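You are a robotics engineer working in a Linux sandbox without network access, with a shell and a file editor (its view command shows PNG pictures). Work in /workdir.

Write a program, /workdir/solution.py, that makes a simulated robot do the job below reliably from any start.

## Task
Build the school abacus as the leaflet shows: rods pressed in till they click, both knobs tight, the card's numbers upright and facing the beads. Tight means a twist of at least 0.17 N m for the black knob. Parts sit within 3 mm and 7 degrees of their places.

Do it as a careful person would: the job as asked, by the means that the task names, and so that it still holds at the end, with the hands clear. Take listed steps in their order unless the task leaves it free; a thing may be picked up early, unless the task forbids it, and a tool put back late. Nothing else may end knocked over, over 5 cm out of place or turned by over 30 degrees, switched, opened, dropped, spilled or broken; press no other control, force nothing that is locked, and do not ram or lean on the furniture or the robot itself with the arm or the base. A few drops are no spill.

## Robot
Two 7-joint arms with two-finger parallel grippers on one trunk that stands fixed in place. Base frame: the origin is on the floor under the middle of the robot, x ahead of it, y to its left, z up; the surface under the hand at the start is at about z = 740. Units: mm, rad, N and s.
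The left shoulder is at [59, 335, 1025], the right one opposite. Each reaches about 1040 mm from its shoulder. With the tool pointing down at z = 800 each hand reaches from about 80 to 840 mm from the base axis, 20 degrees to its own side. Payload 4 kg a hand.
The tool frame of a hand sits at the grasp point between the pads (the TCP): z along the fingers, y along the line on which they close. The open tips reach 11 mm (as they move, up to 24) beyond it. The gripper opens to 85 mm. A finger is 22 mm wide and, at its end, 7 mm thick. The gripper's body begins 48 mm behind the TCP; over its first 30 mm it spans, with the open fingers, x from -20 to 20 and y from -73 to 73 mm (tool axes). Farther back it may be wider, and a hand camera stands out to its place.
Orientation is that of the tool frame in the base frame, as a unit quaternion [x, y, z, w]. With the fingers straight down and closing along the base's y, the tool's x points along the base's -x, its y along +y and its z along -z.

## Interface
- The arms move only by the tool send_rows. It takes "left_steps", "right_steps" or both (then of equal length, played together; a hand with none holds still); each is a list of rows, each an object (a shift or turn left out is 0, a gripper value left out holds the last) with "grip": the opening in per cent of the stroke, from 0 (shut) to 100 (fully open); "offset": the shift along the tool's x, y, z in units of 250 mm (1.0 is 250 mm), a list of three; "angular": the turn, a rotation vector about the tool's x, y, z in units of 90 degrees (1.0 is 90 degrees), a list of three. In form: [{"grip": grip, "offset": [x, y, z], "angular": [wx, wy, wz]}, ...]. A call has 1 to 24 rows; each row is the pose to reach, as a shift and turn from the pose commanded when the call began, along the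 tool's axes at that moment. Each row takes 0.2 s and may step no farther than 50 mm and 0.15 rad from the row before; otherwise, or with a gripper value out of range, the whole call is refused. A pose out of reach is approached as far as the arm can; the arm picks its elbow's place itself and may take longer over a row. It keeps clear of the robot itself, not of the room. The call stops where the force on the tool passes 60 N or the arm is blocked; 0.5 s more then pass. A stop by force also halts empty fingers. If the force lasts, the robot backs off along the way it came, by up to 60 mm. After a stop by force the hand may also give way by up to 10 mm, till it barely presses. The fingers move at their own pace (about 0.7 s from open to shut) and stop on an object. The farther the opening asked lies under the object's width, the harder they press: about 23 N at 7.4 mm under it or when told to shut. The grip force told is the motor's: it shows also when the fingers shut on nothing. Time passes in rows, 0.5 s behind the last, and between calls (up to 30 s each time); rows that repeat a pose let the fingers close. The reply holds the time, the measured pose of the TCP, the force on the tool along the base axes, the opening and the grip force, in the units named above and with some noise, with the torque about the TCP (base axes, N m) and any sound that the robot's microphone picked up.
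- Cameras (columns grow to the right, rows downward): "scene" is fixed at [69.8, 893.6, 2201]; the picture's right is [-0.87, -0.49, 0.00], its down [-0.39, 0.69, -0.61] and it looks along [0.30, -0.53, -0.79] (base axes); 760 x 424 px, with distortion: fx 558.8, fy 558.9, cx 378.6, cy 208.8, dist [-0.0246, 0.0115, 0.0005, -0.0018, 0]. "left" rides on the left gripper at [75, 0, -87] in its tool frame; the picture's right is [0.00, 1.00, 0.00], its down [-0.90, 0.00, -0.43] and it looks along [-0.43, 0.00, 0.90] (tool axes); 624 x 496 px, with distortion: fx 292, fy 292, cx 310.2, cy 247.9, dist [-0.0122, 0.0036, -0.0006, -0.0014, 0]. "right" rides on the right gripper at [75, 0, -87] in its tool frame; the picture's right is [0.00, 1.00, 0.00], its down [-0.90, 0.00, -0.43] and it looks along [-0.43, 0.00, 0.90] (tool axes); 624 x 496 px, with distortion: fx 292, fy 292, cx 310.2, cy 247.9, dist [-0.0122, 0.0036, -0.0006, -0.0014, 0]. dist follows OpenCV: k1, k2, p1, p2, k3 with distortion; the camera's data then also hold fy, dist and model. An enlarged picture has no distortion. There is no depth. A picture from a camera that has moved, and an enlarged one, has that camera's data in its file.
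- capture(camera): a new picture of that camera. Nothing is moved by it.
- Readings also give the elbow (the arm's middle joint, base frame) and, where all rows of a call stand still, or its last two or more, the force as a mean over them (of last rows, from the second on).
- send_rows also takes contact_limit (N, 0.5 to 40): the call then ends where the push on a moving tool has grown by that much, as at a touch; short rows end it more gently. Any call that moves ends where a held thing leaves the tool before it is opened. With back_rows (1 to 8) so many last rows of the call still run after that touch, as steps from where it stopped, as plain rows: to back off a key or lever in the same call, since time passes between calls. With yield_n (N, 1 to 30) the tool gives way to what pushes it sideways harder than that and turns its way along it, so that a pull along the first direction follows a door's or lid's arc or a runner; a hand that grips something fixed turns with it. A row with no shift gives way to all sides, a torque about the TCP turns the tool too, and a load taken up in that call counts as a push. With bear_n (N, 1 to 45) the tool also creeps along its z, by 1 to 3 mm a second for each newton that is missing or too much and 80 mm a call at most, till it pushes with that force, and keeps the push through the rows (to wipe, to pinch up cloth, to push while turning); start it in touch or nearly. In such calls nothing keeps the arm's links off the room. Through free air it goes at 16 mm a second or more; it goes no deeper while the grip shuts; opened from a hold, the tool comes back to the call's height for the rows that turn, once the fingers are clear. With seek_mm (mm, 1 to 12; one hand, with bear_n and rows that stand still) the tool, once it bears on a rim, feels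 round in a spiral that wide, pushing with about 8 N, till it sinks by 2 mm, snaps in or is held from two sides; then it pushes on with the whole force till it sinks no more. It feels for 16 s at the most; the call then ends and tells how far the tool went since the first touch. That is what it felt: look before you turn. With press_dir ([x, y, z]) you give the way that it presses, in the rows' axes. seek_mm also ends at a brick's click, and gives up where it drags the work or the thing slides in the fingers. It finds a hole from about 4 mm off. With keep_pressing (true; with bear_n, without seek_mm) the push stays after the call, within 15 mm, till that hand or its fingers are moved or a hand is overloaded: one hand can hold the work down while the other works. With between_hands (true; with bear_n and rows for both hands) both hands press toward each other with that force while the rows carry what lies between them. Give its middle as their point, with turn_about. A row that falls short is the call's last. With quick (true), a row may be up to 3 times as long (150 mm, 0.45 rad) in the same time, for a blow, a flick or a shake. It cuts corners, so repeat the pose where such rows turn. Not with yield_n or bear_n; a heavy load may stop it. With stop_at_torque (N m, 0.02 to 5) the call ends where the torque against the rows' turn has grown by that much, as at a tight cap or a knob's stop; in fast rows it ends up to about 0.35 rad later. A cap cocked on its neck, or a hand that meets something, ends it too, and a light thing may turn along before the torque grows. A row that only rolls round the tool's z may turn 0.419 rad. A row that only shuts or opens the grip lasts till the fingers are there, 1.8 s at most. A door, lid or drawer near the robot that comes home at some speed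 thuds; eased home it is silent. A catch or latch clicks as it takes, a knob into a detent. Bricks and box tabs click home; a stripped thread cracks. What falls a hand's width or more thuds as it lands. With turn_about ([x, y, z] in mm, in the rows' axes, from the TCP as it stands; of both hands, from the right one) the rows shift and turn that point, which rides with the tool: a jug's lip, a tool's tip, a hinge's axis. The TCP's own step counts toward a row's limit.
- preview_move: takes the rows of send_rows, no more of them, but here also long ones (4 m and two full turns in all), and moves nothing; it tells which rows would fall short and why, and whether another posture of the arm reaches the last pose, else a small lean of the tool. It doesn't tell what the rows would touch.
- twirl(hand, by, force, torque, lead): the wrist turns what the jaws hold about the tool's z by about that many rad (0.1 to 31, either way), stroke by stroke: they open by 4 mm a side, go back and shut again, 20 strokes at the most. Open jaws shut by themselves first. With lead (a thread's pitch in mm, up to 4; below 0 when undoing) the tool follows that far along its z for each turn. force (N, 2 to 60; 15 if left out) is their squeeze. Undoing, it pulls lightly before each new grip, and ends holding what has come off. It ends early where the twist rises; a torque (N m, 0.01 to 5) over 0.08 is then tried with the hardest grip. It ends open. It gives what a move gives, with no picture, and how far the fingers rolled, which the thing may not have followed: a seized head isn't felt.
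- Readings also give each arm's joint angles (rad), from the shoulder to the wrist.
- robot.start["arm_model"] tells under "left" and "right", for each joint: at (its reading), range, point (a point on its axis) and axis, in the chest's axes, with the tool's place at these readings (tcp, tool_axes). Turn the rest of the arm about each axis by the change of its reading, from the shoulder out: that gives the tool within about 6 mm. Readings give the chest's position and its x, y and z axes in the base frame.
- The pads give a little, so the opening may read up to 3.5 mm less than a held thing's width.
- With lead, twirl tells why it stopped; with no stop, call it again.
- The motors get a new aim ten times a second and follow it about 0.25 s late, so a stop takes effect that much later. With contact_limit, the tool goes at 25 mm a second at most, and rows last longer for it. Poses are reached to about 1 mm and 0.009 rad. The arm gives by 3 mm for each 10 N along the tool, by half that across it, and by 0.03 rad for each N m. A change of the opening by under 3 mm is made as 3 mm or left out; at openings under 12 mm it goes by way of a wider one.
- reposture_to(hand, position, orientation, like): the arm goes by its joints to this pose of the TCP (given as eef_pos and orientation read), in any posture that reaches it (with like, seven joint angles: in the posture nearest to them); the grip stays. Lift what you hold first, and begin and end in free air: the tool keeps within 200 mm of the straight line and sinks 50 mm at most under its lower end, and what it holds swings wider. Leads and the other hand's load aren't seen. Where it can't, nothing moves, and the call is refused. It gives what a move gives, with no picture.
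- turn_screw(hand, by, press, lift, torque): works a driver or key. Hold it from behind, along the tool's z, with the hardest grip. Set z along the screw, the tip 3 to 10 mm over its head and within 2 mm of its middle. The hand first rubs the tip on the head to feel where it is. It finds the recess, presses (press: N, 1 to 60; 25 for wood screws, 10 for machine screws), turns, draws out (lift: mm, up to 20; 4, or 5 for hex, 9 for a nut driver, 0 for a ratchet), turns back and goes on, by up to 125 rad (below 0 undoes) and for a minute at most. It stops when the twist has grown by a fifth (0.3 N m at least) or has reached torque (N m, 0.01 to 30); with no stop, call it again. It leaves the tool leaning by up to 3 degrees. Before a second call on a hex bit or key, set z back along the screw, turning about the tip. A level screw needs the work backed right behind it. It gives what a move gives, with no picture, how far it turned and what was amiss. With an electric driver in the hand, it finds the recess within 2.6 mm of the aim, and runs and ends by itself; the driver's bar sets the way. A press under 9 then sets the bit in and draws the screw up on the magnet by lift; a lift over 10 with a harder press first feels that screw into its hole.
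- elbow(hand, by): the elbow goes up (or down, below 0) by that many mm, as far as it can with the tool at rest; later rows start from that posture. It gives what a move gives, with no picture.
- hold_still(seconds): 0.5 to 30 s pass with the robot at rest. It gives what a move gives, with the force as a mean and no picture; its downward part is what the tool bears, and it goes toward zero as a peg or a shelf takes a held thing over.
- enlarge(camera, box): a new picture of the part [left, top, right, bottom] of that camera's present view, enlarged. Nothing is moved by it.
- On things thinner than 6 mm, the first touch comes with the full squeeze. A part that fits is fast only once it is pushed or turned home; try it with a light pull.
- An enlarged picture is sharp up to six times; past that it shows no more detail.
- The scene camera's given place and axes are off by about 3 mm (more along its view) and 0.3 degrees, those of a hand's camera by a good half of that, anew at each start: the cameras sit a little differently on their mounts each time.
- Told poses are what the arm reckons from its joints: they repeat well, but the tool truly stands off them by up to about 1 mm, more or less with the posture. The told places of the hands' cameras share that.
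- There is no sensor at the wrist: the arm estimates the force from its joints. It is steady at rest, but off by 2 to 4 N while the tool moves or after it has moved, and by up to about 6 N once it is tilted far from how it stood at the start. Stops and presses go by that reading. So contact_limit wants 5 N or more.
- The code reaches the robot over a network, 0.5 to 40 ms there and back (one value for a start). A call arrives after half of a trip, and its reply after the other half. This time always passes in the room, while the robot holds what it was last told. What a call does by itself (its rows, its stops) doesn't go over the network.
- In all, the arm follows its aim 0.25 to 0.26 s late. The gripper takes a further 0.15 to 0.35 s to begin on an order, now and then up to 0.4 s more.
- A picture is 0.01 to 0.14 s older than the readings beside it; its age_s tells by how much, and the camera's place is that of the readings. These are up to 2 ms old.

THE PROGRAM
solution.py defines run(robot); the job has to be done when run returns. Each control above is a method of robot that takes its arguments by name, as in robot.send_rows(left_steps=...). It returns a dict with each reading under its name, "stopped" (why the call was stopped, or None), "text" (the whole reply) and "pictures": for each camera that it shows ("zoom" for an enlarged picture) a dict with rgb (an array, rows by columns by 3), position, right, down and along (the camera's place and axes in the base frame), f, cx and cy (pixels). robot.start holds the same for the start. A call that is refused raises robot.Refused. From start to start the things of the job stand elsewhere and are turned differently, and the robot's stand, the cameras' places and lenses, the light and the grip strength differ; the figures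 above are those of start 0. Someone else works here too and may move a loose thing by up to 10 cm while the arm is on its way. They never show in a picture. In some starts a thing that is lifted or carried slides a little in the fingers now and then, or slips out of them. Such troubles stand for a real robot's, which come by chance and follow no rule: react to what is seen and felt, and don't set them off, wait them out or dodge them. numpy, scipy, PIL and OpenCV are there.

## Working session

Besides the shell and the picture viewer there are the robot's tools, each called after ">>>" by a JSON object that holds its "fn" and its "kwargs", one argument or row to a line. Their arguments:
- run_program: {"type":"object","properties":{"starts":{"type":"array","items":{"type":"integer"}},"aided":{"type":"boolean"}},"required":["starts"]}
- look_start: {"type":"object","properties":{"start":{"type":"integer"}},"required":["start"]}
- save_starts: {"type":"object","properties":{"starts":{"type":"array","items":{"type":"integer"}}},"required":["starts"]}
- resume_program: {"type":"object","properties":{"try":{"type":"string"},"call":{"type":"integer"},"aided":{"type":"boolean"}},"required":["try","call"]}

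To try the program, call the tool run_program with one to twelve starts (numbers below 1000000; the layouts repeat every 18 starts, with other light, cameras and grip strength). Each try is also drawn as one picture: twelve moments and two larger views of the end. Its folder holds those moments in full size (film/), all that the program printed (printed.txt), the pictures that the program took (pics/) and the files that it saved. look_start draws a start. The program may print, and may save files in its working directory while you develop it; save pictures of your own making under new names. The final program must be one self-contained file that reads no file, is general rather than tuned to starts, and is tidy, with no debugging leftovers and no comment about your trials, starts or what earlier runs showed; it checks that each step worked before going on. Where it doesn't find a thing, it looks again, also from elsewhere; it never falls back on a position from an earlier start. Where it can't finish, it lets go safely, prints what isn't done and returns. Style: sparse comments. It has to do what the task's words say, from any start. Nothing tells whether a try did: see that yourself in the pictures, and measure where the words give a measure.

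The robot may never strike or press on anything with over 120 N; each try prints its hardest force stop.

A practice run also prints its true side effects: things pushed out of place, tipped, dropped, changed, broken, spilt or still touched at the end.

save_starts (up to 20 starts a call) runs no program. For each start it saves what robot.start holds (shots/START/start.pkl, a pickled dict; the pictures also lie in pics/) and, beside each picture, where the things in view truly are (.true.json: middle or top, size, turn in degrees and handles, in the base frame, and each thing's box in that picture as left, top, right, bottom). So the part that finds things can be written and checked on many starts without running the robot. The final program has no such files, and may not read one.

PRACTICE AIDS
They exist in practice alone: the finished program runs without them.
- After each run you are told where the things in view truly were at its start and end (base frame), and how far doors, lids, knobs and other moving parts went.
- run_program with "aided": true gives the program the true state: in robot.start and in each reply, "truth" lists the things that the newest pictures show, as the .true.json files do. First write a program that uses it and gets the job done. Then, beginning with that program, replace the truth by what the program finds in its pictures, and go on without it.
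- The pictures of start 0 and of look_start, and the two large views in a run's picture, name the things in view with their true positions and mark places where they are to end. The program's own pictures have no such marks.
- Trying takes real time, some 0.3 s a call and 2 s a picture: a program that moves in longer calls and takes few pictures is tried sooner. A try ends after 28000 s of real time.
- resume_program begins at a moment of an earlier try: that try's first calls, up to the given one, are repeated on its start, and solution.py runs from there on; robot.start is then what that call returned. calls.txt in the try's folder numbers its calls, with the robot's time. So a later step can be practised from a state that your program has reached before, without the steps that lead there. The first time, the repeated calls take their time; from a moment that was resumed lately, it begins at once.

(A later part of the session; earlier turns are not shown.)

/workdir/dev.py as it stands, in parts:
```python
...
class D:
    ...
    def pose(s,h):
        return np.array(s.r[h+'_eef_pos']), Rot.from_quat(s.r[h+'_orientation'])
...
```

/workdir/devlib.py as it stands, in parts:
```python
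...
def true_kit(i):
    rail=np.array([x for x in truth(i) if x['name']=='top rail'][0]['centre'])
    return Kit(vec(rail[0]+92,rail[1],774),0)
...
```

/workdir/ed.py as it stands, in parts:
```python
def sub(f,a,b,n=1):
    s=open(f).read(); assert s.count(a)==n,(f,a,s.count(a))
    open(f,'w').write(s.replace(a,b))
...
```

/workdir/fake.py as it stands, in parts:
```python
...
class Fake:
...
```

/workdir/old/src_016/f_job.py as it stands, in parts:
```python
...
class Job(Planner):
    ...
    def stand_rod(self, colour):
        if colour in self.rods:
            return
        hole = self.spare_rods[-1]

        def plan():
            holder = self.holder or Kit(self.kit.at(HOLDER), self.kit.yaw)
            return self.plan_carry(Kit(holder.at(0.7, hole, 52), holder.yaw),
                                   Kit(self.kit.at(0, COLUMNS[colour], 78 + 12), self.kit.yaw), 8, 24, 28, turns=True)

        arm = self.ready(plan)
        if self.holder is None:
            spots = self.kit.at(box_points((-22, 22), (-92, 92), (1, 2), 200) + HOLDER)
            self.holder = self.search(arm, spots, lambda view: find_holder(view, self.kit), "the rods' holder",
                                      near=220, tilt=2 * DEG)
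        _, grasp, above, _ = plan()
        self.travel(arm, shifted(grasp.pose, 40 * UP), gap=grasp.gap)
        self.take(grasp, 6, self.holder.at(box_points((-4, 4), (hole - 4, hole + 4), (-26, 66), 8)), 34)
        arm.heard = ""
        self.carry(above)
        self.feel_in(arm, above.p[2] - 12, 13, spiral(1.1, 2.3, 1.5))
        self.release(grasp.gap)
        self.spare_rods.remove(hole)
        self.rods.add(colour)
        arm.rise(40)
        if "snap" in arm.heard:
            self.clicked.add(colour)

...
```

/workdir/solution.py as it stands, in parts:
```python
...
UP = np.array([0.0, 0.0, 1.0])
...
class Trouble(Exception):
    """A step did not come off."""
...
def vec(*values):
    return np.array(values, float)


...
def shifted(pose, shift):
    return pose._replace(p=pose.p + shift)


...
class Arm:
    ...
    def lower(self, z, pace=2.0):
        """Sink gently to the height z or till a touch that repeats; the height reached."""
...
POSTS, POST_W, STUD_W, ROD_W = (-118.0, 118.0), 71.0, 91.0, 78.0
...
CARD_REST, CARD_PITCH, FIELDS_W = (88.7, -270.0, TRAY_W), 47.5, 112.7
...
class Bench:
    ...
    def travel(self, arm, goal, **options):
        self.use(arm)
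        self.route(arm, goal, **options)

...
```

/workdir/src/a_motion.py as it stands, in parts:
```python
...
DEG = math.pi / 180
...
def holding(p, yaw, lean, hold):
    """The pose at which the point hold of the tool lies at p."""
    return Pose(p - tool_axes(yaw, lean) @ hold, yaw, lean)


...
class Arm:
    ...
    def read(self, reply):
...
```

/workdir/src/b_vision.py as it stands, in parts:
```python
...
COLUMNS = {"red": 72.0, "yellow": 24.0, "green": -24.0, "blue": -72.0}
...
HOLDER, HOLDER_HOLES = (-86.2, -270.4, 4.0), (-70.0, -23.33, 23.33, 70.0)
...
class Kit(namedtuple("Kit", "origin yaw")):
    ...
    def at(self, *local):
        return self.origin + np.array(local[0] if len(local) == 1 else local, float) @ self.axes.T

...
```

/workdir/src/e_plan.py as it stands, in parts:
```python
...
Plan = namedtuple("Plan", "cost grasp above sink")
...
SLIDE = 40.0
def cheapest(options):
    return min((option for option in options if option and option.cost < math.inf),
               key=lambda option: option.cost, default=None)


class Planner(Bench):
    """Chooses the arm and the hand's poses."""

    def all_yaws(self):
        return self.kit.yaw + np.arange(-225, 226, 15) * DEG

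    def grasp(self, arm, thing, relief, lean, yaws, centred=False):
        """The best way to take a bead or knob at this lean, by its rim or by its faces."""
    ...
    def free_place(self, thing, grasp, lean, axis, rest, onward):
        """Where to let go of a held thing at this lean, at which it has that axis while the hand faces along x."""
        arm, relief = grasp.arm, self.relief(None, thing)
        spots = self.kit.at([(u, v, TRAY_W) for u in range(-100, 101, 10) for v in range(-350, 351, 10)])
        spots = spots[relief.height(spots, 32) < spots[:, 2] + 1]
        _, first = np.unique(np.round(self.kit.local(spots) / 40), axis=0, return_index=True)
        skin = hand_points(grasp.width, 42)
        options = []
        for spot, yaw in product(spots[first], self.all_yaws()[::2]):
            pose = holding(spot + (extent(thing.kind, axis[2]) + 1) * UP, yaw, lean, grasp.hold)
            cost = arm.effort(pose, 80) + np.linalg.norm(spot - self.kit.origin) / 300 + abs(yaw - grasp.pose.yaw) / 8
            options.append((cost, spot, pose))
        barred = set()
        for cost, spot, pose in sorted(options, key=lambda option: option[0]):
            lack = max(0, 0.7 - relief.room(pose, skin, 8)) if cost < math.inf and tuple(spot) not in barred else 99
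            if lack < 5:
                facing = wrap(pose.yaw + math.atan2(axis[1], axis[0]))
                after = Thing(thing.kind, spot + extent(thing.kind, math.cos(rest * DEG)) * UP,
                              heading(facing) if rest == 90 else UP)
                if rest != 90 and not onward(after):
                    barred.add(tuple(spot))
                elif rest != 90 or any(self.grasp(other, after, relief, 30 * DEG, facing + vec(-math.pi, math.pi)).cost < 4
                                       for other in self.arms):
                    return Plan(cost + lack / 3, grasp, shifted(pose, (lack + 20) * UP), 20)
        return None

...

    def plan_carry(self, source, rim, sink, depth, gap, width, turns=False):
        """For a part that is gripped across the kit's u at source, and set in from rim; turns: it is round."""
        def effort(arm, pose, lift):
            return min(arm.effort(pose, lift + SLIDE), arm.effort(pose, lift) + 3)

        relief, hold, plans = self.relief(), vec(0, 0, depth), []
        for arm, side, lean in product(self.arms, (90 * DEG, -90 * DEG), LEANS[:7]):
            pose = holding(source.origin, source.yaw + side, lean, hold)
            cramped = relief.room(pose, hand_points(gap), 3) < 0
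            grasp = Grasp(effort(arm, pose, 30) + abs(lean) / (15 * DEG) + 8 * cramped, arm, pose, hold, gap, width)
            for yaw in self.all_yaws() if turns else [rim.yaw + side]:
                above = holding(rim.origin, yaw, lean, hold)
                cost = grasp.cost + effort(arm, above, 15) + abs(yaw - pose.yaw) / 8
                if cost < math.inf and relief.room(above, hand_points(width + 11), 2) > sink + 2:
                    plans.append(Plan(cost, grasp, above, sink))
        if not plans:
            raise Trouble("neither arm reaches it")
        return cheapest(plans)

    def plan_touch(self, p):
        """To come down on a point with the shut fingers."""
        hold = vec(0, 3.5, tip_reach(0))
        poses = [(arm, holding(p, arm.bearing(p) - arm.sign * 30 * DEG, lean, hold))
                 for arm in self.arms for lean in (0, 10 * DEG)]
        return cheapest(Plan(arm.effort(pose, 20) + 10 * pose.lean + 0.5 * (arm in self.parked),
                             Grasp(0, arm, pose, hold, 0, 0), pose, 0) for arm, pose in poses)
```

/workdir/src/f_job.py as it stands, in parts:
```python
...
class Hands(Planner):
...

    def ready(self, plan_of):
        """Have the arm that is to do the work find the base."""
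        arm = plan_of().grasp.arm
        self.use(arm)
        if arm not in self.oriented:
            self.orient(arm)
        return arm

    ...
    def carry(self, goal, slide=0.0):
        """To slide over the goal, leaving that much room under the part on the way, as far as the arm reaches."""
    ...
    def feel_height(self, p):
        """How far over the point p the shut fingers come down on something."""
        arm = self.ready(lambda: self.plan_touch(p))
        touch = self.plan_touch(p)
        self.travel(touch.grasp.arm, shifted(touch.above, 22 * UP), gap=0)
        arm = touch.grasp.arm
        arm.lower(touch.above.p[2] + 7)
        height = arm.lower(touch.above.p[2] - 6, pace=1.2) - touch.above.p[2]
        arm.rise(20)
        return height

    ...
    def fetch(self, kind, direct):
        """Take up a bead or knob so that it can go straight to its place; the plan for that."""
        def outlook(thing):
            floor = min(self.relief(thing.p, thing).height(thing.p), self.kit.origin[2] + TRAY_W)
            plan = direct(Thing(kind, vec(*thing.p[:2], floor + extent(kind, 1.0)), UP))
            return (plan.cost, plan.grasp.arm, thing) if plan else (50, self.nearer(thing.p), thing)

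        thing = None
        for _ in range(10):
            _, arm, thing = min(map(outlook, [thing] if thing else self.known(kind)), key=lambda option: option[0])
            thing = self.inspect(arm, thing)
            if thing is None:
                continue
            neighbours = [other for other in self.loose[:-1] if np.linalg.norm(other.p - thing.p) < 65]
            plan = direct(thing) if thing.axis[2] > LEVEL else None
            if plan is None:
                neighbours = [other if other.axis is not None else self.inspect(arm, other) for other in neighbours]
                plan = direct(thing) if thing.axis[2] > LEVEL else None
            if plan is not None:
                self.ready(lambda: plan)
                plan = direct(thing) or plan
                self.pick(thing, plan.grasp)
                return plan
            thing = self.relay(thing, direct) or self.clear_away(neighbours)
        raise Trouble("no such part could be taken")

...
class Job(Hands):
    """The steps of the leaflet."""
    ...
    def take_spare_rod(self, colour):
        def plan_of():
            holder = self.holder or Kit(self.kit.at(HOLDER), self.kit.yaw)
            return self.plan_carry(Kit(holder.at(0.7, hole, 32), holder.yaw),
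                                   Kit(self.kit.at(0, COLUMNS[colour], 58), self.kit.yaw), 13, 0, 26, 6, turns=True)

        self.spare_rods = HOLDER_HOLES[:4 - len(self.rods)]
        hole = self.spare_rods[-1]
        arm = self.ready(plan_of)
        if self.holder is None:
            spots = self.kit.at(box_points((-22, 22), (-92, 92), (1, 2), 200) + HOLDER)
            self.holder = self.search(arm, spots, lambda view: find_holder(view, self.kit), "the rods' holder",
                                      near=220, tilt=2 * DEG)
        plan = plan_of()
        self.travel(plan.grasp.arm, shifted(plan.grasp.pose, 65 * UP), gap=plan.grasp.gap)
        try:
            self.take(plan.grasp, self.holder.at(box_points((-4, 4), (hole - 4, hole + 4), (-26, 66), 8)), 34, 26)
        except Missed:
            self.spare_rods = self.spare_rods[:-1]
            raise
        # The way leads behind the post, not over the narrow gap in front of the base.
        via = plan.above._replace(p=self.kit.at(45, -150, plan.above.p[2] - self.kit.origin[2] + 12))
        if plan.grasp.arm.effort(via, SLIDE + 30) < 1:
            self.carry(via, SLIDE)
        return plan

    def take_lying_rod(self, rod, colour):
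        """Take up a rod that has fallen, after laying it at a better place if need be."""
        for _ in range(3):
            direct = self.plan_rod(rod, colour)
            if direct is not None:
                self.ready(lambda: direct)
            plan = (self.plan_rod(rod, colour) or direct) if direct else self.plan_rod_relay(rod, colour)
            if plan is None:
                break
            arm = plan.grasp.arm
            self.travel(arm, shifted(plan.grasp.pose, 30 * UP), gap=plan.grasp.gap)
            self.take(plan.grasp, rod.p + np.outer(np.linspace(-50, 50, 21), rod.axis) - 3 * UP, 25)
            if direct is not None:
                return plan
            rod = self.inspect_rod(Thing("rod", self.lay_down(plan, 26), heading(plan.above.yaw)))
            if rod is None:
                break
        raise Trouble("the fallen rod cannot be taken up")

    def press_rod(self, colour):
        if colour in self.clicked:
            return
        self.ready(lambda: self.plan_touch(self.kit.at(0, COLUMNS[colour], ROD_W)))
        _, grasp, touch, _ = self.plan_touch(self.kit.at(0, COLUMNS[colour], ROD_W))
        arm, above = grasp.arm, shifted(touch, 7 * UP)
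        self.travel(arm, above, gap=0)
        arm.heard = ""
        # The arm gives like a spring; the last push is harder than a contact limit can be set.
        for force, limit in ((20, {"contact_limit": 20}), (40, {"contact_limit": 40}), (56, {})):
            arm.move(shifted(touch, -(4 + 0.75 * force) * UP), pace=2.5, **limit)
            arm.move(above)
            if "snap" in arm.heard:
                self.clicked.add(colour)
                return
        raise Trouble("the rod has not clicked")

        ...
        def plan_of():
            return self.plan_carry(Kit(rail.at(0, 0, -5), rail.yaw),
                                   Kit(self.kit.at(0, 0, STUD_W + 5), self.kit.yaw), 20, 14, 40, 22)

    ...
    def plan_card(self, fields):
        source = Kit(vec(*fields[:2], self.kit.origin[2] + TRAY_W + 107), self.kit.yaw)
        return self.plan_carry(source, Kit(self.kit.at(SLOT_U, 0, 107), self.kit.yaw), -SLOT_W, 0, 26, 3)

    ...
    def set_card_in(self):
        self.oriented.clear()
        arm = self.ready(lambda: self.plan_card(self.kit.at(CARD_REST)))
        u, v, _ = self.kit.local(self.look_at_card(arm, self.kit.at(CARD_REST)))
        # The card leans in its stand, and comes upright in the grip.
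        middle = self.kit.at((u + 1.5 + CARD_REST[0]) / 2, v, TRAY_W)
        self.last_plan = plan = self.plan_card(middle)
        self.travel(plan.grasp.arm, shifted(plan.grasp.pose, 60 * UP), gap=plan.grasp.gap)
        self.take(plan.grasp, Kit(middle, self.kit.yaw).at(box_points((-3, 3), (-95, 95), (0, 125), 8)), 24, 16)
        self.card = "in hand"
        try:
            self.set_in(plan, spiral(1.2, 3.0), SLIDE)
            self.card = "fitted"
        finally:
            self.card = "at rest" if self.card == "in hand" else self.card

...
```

```bash
cd /workdir; cat ed.py; mkdir -p old/v24; cp src/*.py old/v24/; python - <<'E'
from ed import *
sub('src/e_plan.py','''    def plan_carry(self, source, rim, sink, depth, gap, width, turns=False):
        """For a part that is gripped across the kit's u at source, and set in from rim; turns: it is round."""''',
'''    def plan_carry(self, source, rim, sink, depth, gap, width, via=None):
        """For a part that is gripped across the kit's u at source, and set in from rim.

        A rod goes by way of the point via and, being round, may be turned.
        """''')
sub('src/e_plan.py','''            for yaw in self.all_yaws() if turns else [rim.yaw + side]:
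                above = holding(rim.origin, yaw, lean, hold)
                cost = grasp.cost + effort(arm, above, 15) + abs(yaw - pose.yaw) / 8
''','''            for yaw in [rim.yaw + side] if via is None else self.all_yaws():
                above = holding(rim.origin, yaw, lean, hold)
                cost = grasp.cost + effort(arm, above, 15) + abs(yaw - pose.yaw) / 8
                cost += 0 if via is None else min(arm.effort(above._replace(p=via), SLIDE + 30), 3)
''')
sub('src/f_job.py','''                                   Kit(self.kit.at(0, COLUMNS[colour], 58), self.kit.yaw), 13, 0, 26, 6, turns=True)

''','''                                   Kit(self.kit.at(0, COLUMNS[colour], 58), self.kit.yaw), 13, 0, 26, 6, via)

        # The way leads behind the post, not over the narrow gap in front of the base.
        via = self.kit.at(45, -150, 70)
''')
sub('src/f_job.py','''        # The way leads behind the post, not over the narrow gap in front of the base.
        via = plan.above._replace(p=self.kit.at(45, -150, plan.above.p[2] - self.kit.origin[2] + 12))
        if plan.grasp.arm.effort(via, SLIDE + 30) < 1:
            self.carry(via, SLIDE)
''','''        if plan.grasp.arm.effort(plan.above._replace(p=via), SLIDE + 30) < 3:
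            self.carry(plan.above._replace(p=via), SLIDE)
''')
E
cat devlib.py | head -30
cat > t_via.py <<'E'
from fake import *
for i in range(18):
    job=Job(Fake(i)); job.kit=kit=true_kit(i); out=[]
    for k,colour in enumerate(COLUMNS):
        job.spare_rods=HOLDER_HOLES[:4-k]; hole=job.spare_rods[-1]; holder=Kit(kit.at(HOLDER),0); row=[]
        via=kit.at(45,-150,70)
        plan=job.plan_carry(Kit(holder.at(0.7, hole, 32), holder.yaw),Kit(kit.at(0, COLUMNS[colour], 58), kit.yaw), 13, 0, 26, 6, via)
        out.append('%s%.1f/l%d/y%d>%d/via%.1f'%(plan.grasp.arm.side[0],plan.cost,round(plan.above.lean/DEG),round(plan.grasp.pose.yaw/DEG),round(plan.above.yaw/DEG),plan.grasp.arm.effort(plan.above._replace(p=via),70)))
        job.rods.add(colour)
    print(i,kit.origin[:2],' | '.join(out))
E
python t_via.py
```

```text
def sub(f,a,b,n=1):
    s=open(f).read(); assert s.count(a)==n,(f,a,s.count(a))
    open(f,'w').write(s.replace(a,b))
def cut(f,a,b,new):
    """replace from the start of a up to (not including) b; b None = to the end"""
    s=open(f).read(); assert s.count(a)==1,(f,a,s.count(a)); i=s.index(a); j=len(s) if b is None else s.index(b,i+1)
    open(f,'w').write(s[:i]+new+s[j:])
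import glob, json, pickle, sys, os
for _f in sorted(glob.glob('/workdir/src/*.py')): exec(compile(open(_f).read(),_f,'exec'),globals())
np.set_printoptions(precision=2,suppress=True,linewidth=200)
def pic(f):
    f=f[:-4] if f.endswith('.png') else f
    d=json.load(open(f+'.json')); d['rgb']=cv2.imread(f+'.png')[:,:,::-1].copy(); return d
def truth(i): return json.load(open(f'/workdir/shots/{i%18}/pics/000_scene.true.json'))['things']
def true_kit(i):
    rail=np.array([x for x in truth(i) if x['name']=='top rail'][0]['centre'])
    return Kit(vec(rail[0]+92,rail[1],774),0)
def u8(view,g=170): return np.clip(view.rgb*g,0,255).astype(np.uint8)
def montage(name,ims,cols,scale=1):
    H=max(a.shape[0] for a in ims); W=max(a.shape[1] for a in ims)
    ims=[np.pad(a,((0,H-a.shape[0]),(0,W-a.shape[1]),(0,0))) for a in ims]
    while len(ims)%cols: ims.append(np.zeros_like(ims[0]))
    M=np.vstack([np.hstack(ims[i:i+cols]) for i in range(0,len(ims),cols)])
    scale=min(scale,1900/M.shape[1])
    if scale!=1: M=cv2.resize(M,None,fx=scale,fy=scale,interpolation=cv2.INTER_AREA)
    cv2.imwrite(name,M[:,:,::-1])
def load_log(d):
    log=pickle.load(open(d+'/log.pkl','rb'))
    eyes={e['side']:e for e in log if e['tag']=='eye'}
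    out=[]
    for e in log:
        if 'picture' in e:
            e['picture']['rgb']=cv2.imdecode(e['picture']['rgb'],1)
            E=eyes[e['side']]; e['view']=View(e['picture'],E['white'],E['turn'],E['shift']); e['kit']=Kit(*E['kit']); e['eye']=E
            out.append(e)
    return out
def gam(v,g=0.6): return (255*np.clip(v.rgb/1.15,0,1)**g).astype(np.uint8).copy()
0 [552. -60.] r0.0/l0/y90>90/via0.0 | r0.0/l0/y90>90/via0.0 | r0.0/l0/y90>90/via0.0 | r0.0/l0/y90>90/via0.0
1 [602. -60.] r0.0/l0/y90>90/via0.0 | r0.0/l0/y90>90/via0.0 | r0.0/l0/y90>90/via0.0 | r0.0/l0/y90>90/via0.0
2 [502.  90.] l0.0/l0/y-90>-90/via0.0 | l0.0/l0/y-90>-90/via0.0 | l0.0/l0/y-90>-90/via0.0 | r0.0/l0/y90>90/via0.0
3 [602. -10.] r0.7/l10/y90>90/via0.0 | r0.0/l0/y90>90/via0.0 | r0.0/l0/y90>90/via0.0 | r0.0/l0/y90>90/via0.0
4 [602.  90.] l1.4/l10/y-90>-60/via0.6 | r0.8/l10/y90>45/via0.0 | r0.7/l10/y90>90/via0.0 | r0.2/l0/y90>90/via0.2
5 [552. 140.] l0.0/l0/y-90>-90/via0.0 | l0.0/l0/y-90>-90/via0.0 | l0.0/l0/y-90>-90/via0.0 | r0.0/l0/y90>90/via0.0
6 [602. 140.] l0.7/l10/y-90>-60/via0.0 | l0.7/l10/y-90>-60/via0.0 | l0.7/l10/y-90>-60/via0.0 | r0.7/l10/y90>75/via0.0
7 [602.  90.] l1.2/l10/y-90>-60/via0.5 | r0.8/l10/y90>45/via0.0 | r0.7/l10/y90>90/via0.0 | r0.2/l0/y90>90/via0.2
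8 [552. -60.] r0.0/l0/y90>90/via0.0 | r0.0/l0/y90>90/via0.0 | r0.0/l0/y90>90/via0.0 | r0.0/l0/y90>90/via0.0
9 [552. -60.] r0.0/l0/y90>90/via0.0 | r0.0/l0/y90>90/via0.0 | r0.0/l0/y90>90/via0.0 | r0.0/l0/y90>90/via0.0
10 [552.  90.] l0.7/l10/y-90>-90/via0.0 | r0.5/l0/y90>90/via0.0 | r0.0/l0/y90>90/via0.0 | r0.0/l0/y90>90/via0.0
11 [602.  40.] r0.8/l10/y90>45/via0.0 | r0.7/l10/y90>90/via0.0 | r0.0/l0/y90>90/via0.0 | r0.0/l0/y90>90/via0.0
12 [602.  90.] r1.4/l20/y90>75/via0.0 | r0.8/l10/y90>45/via0.0 | r0.7/l10/y90>90/via0.0 | r0.3/l0/y90>90/via0.3
13 [552. -10.] r0.0/l0/y90>90/via0.0 | r0.0/l0/y90>90/via0.0 | r0.0/l0/y90>90/via0.0 | r0.0/l0/y90>90/via0.0
14 [652.  90.] r1.9/l20/y90>45/via0.0 | r1.4/l20/y90>60/via0.0 | r1.2/l10/y90>30/via0.0 | r1.1/l10/y90>60/via0.3
15 [652.  90.] r1.9/l20/y90>45/via0.0 | r1.4/l20/y90>60/via0.0 | r1.2/l10/y90>30/via0.0 | r1.0/l10/y90>60/via0.3
16 [652. -60.] r0.7/l10/y90>60/via0.0 | r0.7/l10/y90>75/via0.0 | r0.4/l0/y90>90/via0.4 | r0.4/l0/y90>90/via0.4
17 [502. -10.] r0.0/l0/y90>90/via0.0 | r0.0/l0/y90>90/via0.0 | r0.0/l0/y90>90/via0.0 | r0.0/l0/y90>90/via0.0
```

```bash
cd /workdir; awk 'length>120{print FILENAME":"FNR": "length}' src/*.py; cat src/*.py > tmp/final.py; python - <<'E'
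import ast,re,collections
s=open('tmp/final.py').read(); t=ast.parse(s)
names=collections.Counter()
for n in ast.walk(t):
    if isinstance(n,ast.Name) and isinstance(n.ctx,ast.Load): names[n.id]+=1
    if isinstance(n,ast.Attribute) and isinstance(n.ctx,ast.Load): names[n.attr]+=1
for n in ast.walk(t):
    if isinstance(n,(ast.FunctionDef,ast.ClassDef)) and not names[n.name]: print('unused def',n.name)
    if isinstance(n,ast.Attribute) and isinstance(n.ctx,ast.Store) and not names[n.attr]: print('unused attr',n.attr)
for n in t.body:
    if isinstance(n,ast.Assign):
        for x in ast.walk(n):
            if isinstance(x,ast.Name) and isinstance(x.ctx,ast.Store) and not names[x.id]: print('unused global',x.id)
for f in ast.walk(t):
    if isinstance(f,ast.FunctionDef):
        loads={x.id for x in ast.walk(f) if isinstance(x,ast.Name) and isinstance(x.ctx,ast.Load)}
        st={x.id for x in ast.walk(f) if isinstance(x,ast.Name) and isinstance(x.ctx,ast.Store)}|{a.arg for a in f.args.args}
        u=st-loads-{'_','self'}
        if u: print(f.name,u)
E
ls runs | tail -15
```

```text
src/e_plan.py:119: 123
unused def run
022_start64
022_start65
022_start67
023_start73
023_start74
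023_start75
023_start76
023_start78
023_start79
023_start80
023_start81
023_start84
023_start86
023_start87
023_start88
```

```bash
cd /workdir; python - <<'E'
from ed import *
f='src/e_plan.py'
sub(f,'''                if rest != 90 and not onward(after):
                    barred.add(tuple(spot))
                elif rest != 90 or any(self.grasp(other, after, relief, 30 * DEG, facing + vec(-math.pi, math.pi)).cost < 4
                                       for other in self.arms):
''','''                yaws = facing + vec(-math.pi, math.pi)
                if rest != 90 and not onward(after):
                    barred.add(tuple(spot))
                elif rest != 90 or any(self.grasp(hand, after, relief, 30 * DEG, yaws).cost < 4 for hand in self.arms):
''')
sub(f,'''               key=lambda option: option.cost, default=None)

''','''               key=lambda option: option.cost, default=None)


def feasible(options):
    plan = cheapest(options)
    if plan is None:
        raise Trouble("neither arm reaches the place")
    return plan

''')
sub(f,'''        if not plans:
            raise Trouble("neither arm reaches it")
        return cheapest(plans)
''','''        return feasible(plans)
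''')
sub(f,'''        return cheapest(Plan(arm.effort(pose, 20) + 10''','''        return feasible(Plan(arm.effort(pose, 20) + 10''')
f='src/f_job.py'
sub(f,'''    def ready(self, plan_of):
        """Have the arm that is to do the work find the base."""
        arm = plan_of().grasp.arm
''','''    def ready(self, plan):
        """Have the arm that is to do the work find the base."""
        arm = plan.grasp.arm
''')
sub(f,'''        arm = self.ready(lambda: self.plan_touch(p))
        touch = self.plan_touch(p)
        self.travel(touch.grasp.arm, shifted(touch.above, 22 * UP), gap=0)
        arm = touch.grasp.arm
        arm.lower(touch.above.p[2] + 7)
        height = arm.lower(touch.above.p[2] - 6, pace=1.2) - touch.above.p[2]
''','''        self.ready(self.plan_touch(p))
        _, grasp, touch, _ = self.plan_touch(p)
        arm = grasp.arm
        self.travel(arm, shifted(touch, 22 * UP), gap=0)
        arm.lower(touch.p[2] + 7)
        height = arm.lower(touch.p[2] - 6, pace=1.2) - touch.p[2]
''')
sub(f,'self.ready(lambda: plan)','self.ready(plan)')
sub(f,'self.ready(plan_of)','self.ready(plan_of())',2)
sub(f,'self.ready(lambda: direct)','self.ready(direct)')
sub(f,'self.ready(lambda: self.plan_touch(self.kit.at(0, COLUMNS[colour], ROD_W)))','self.ready(self.plan_touch(self.kit.at(0, COLUMNS[colour], ROD_W)))')
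sub(f,'self.ready(lambda: self.plan_card(self.kit.at(CARD_REST)))','self.ready(self.plan_card(self.kit.at(CARD_REST)))')
E
grep -n "ready(" src/*.py; awk 'length>120{print FILENAME":"FNR": "length}' src/*.py; (python fake.py "[14]" 0 & python fake.py "[4]" 0; wait) 2>&1 | cut -c1-600; cat src/*.py trace.py > solution.py
```

```text
src/f_job.py:36:    def ready(self, plan):
src/f_job.py:144:        self.ready(self.plan_touch(p))
src/f_job.py:182:                self.ready(plan)
src/f_job.py:253:        arm = self.ready(plan_of())
src/f_job.py:274:                self.ready(direct)
src/f_job.py:291:        self.ready(self.plan_touch(self.kit.at(0, COLUMNS[colour], ROD_W)))
src/f_job.py:344:        arm = self.ready(plan_of())
src/f_job.py:416:        arm = self.ready(self.plan_card(self.kit.at(CARD_REST)))
4 [602.  90.] sim 596 cpu 93 calls 312 l10 r10 r10 r0 l0 [red [-146  143] tilt 90 down 50 c8.4 7s] l0(3) l0 l20 l0 l0 l0 l0 l0 l0 l0 l0 l0 r0 [knob [  56 -287] tilt 180 down -35 c11.9 3s] l50 [knob [-100  -10] tilt 90 down -35 c4.4 3s] l50 l0 r20(9)
14 [652.  90.] sim 597 cpu 105 calls 314 UNREACH[ 499.  447. 1042.  180.    0.] r20 r20 r10 r10 l0 l0 l20 l0 [yellow [-148    2] tilt 90 down 50 c7.3 7s] r0(3) l10 l0 l10 l20(3) [green [156  72] tilt 53 down 40 c9.8 6s] l20(6) l10 l0 l10(3) l0 r0 [knob [  36 -250] tilt 0 down -10 c1.8 3s] r-10 l0 r40(12)
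```

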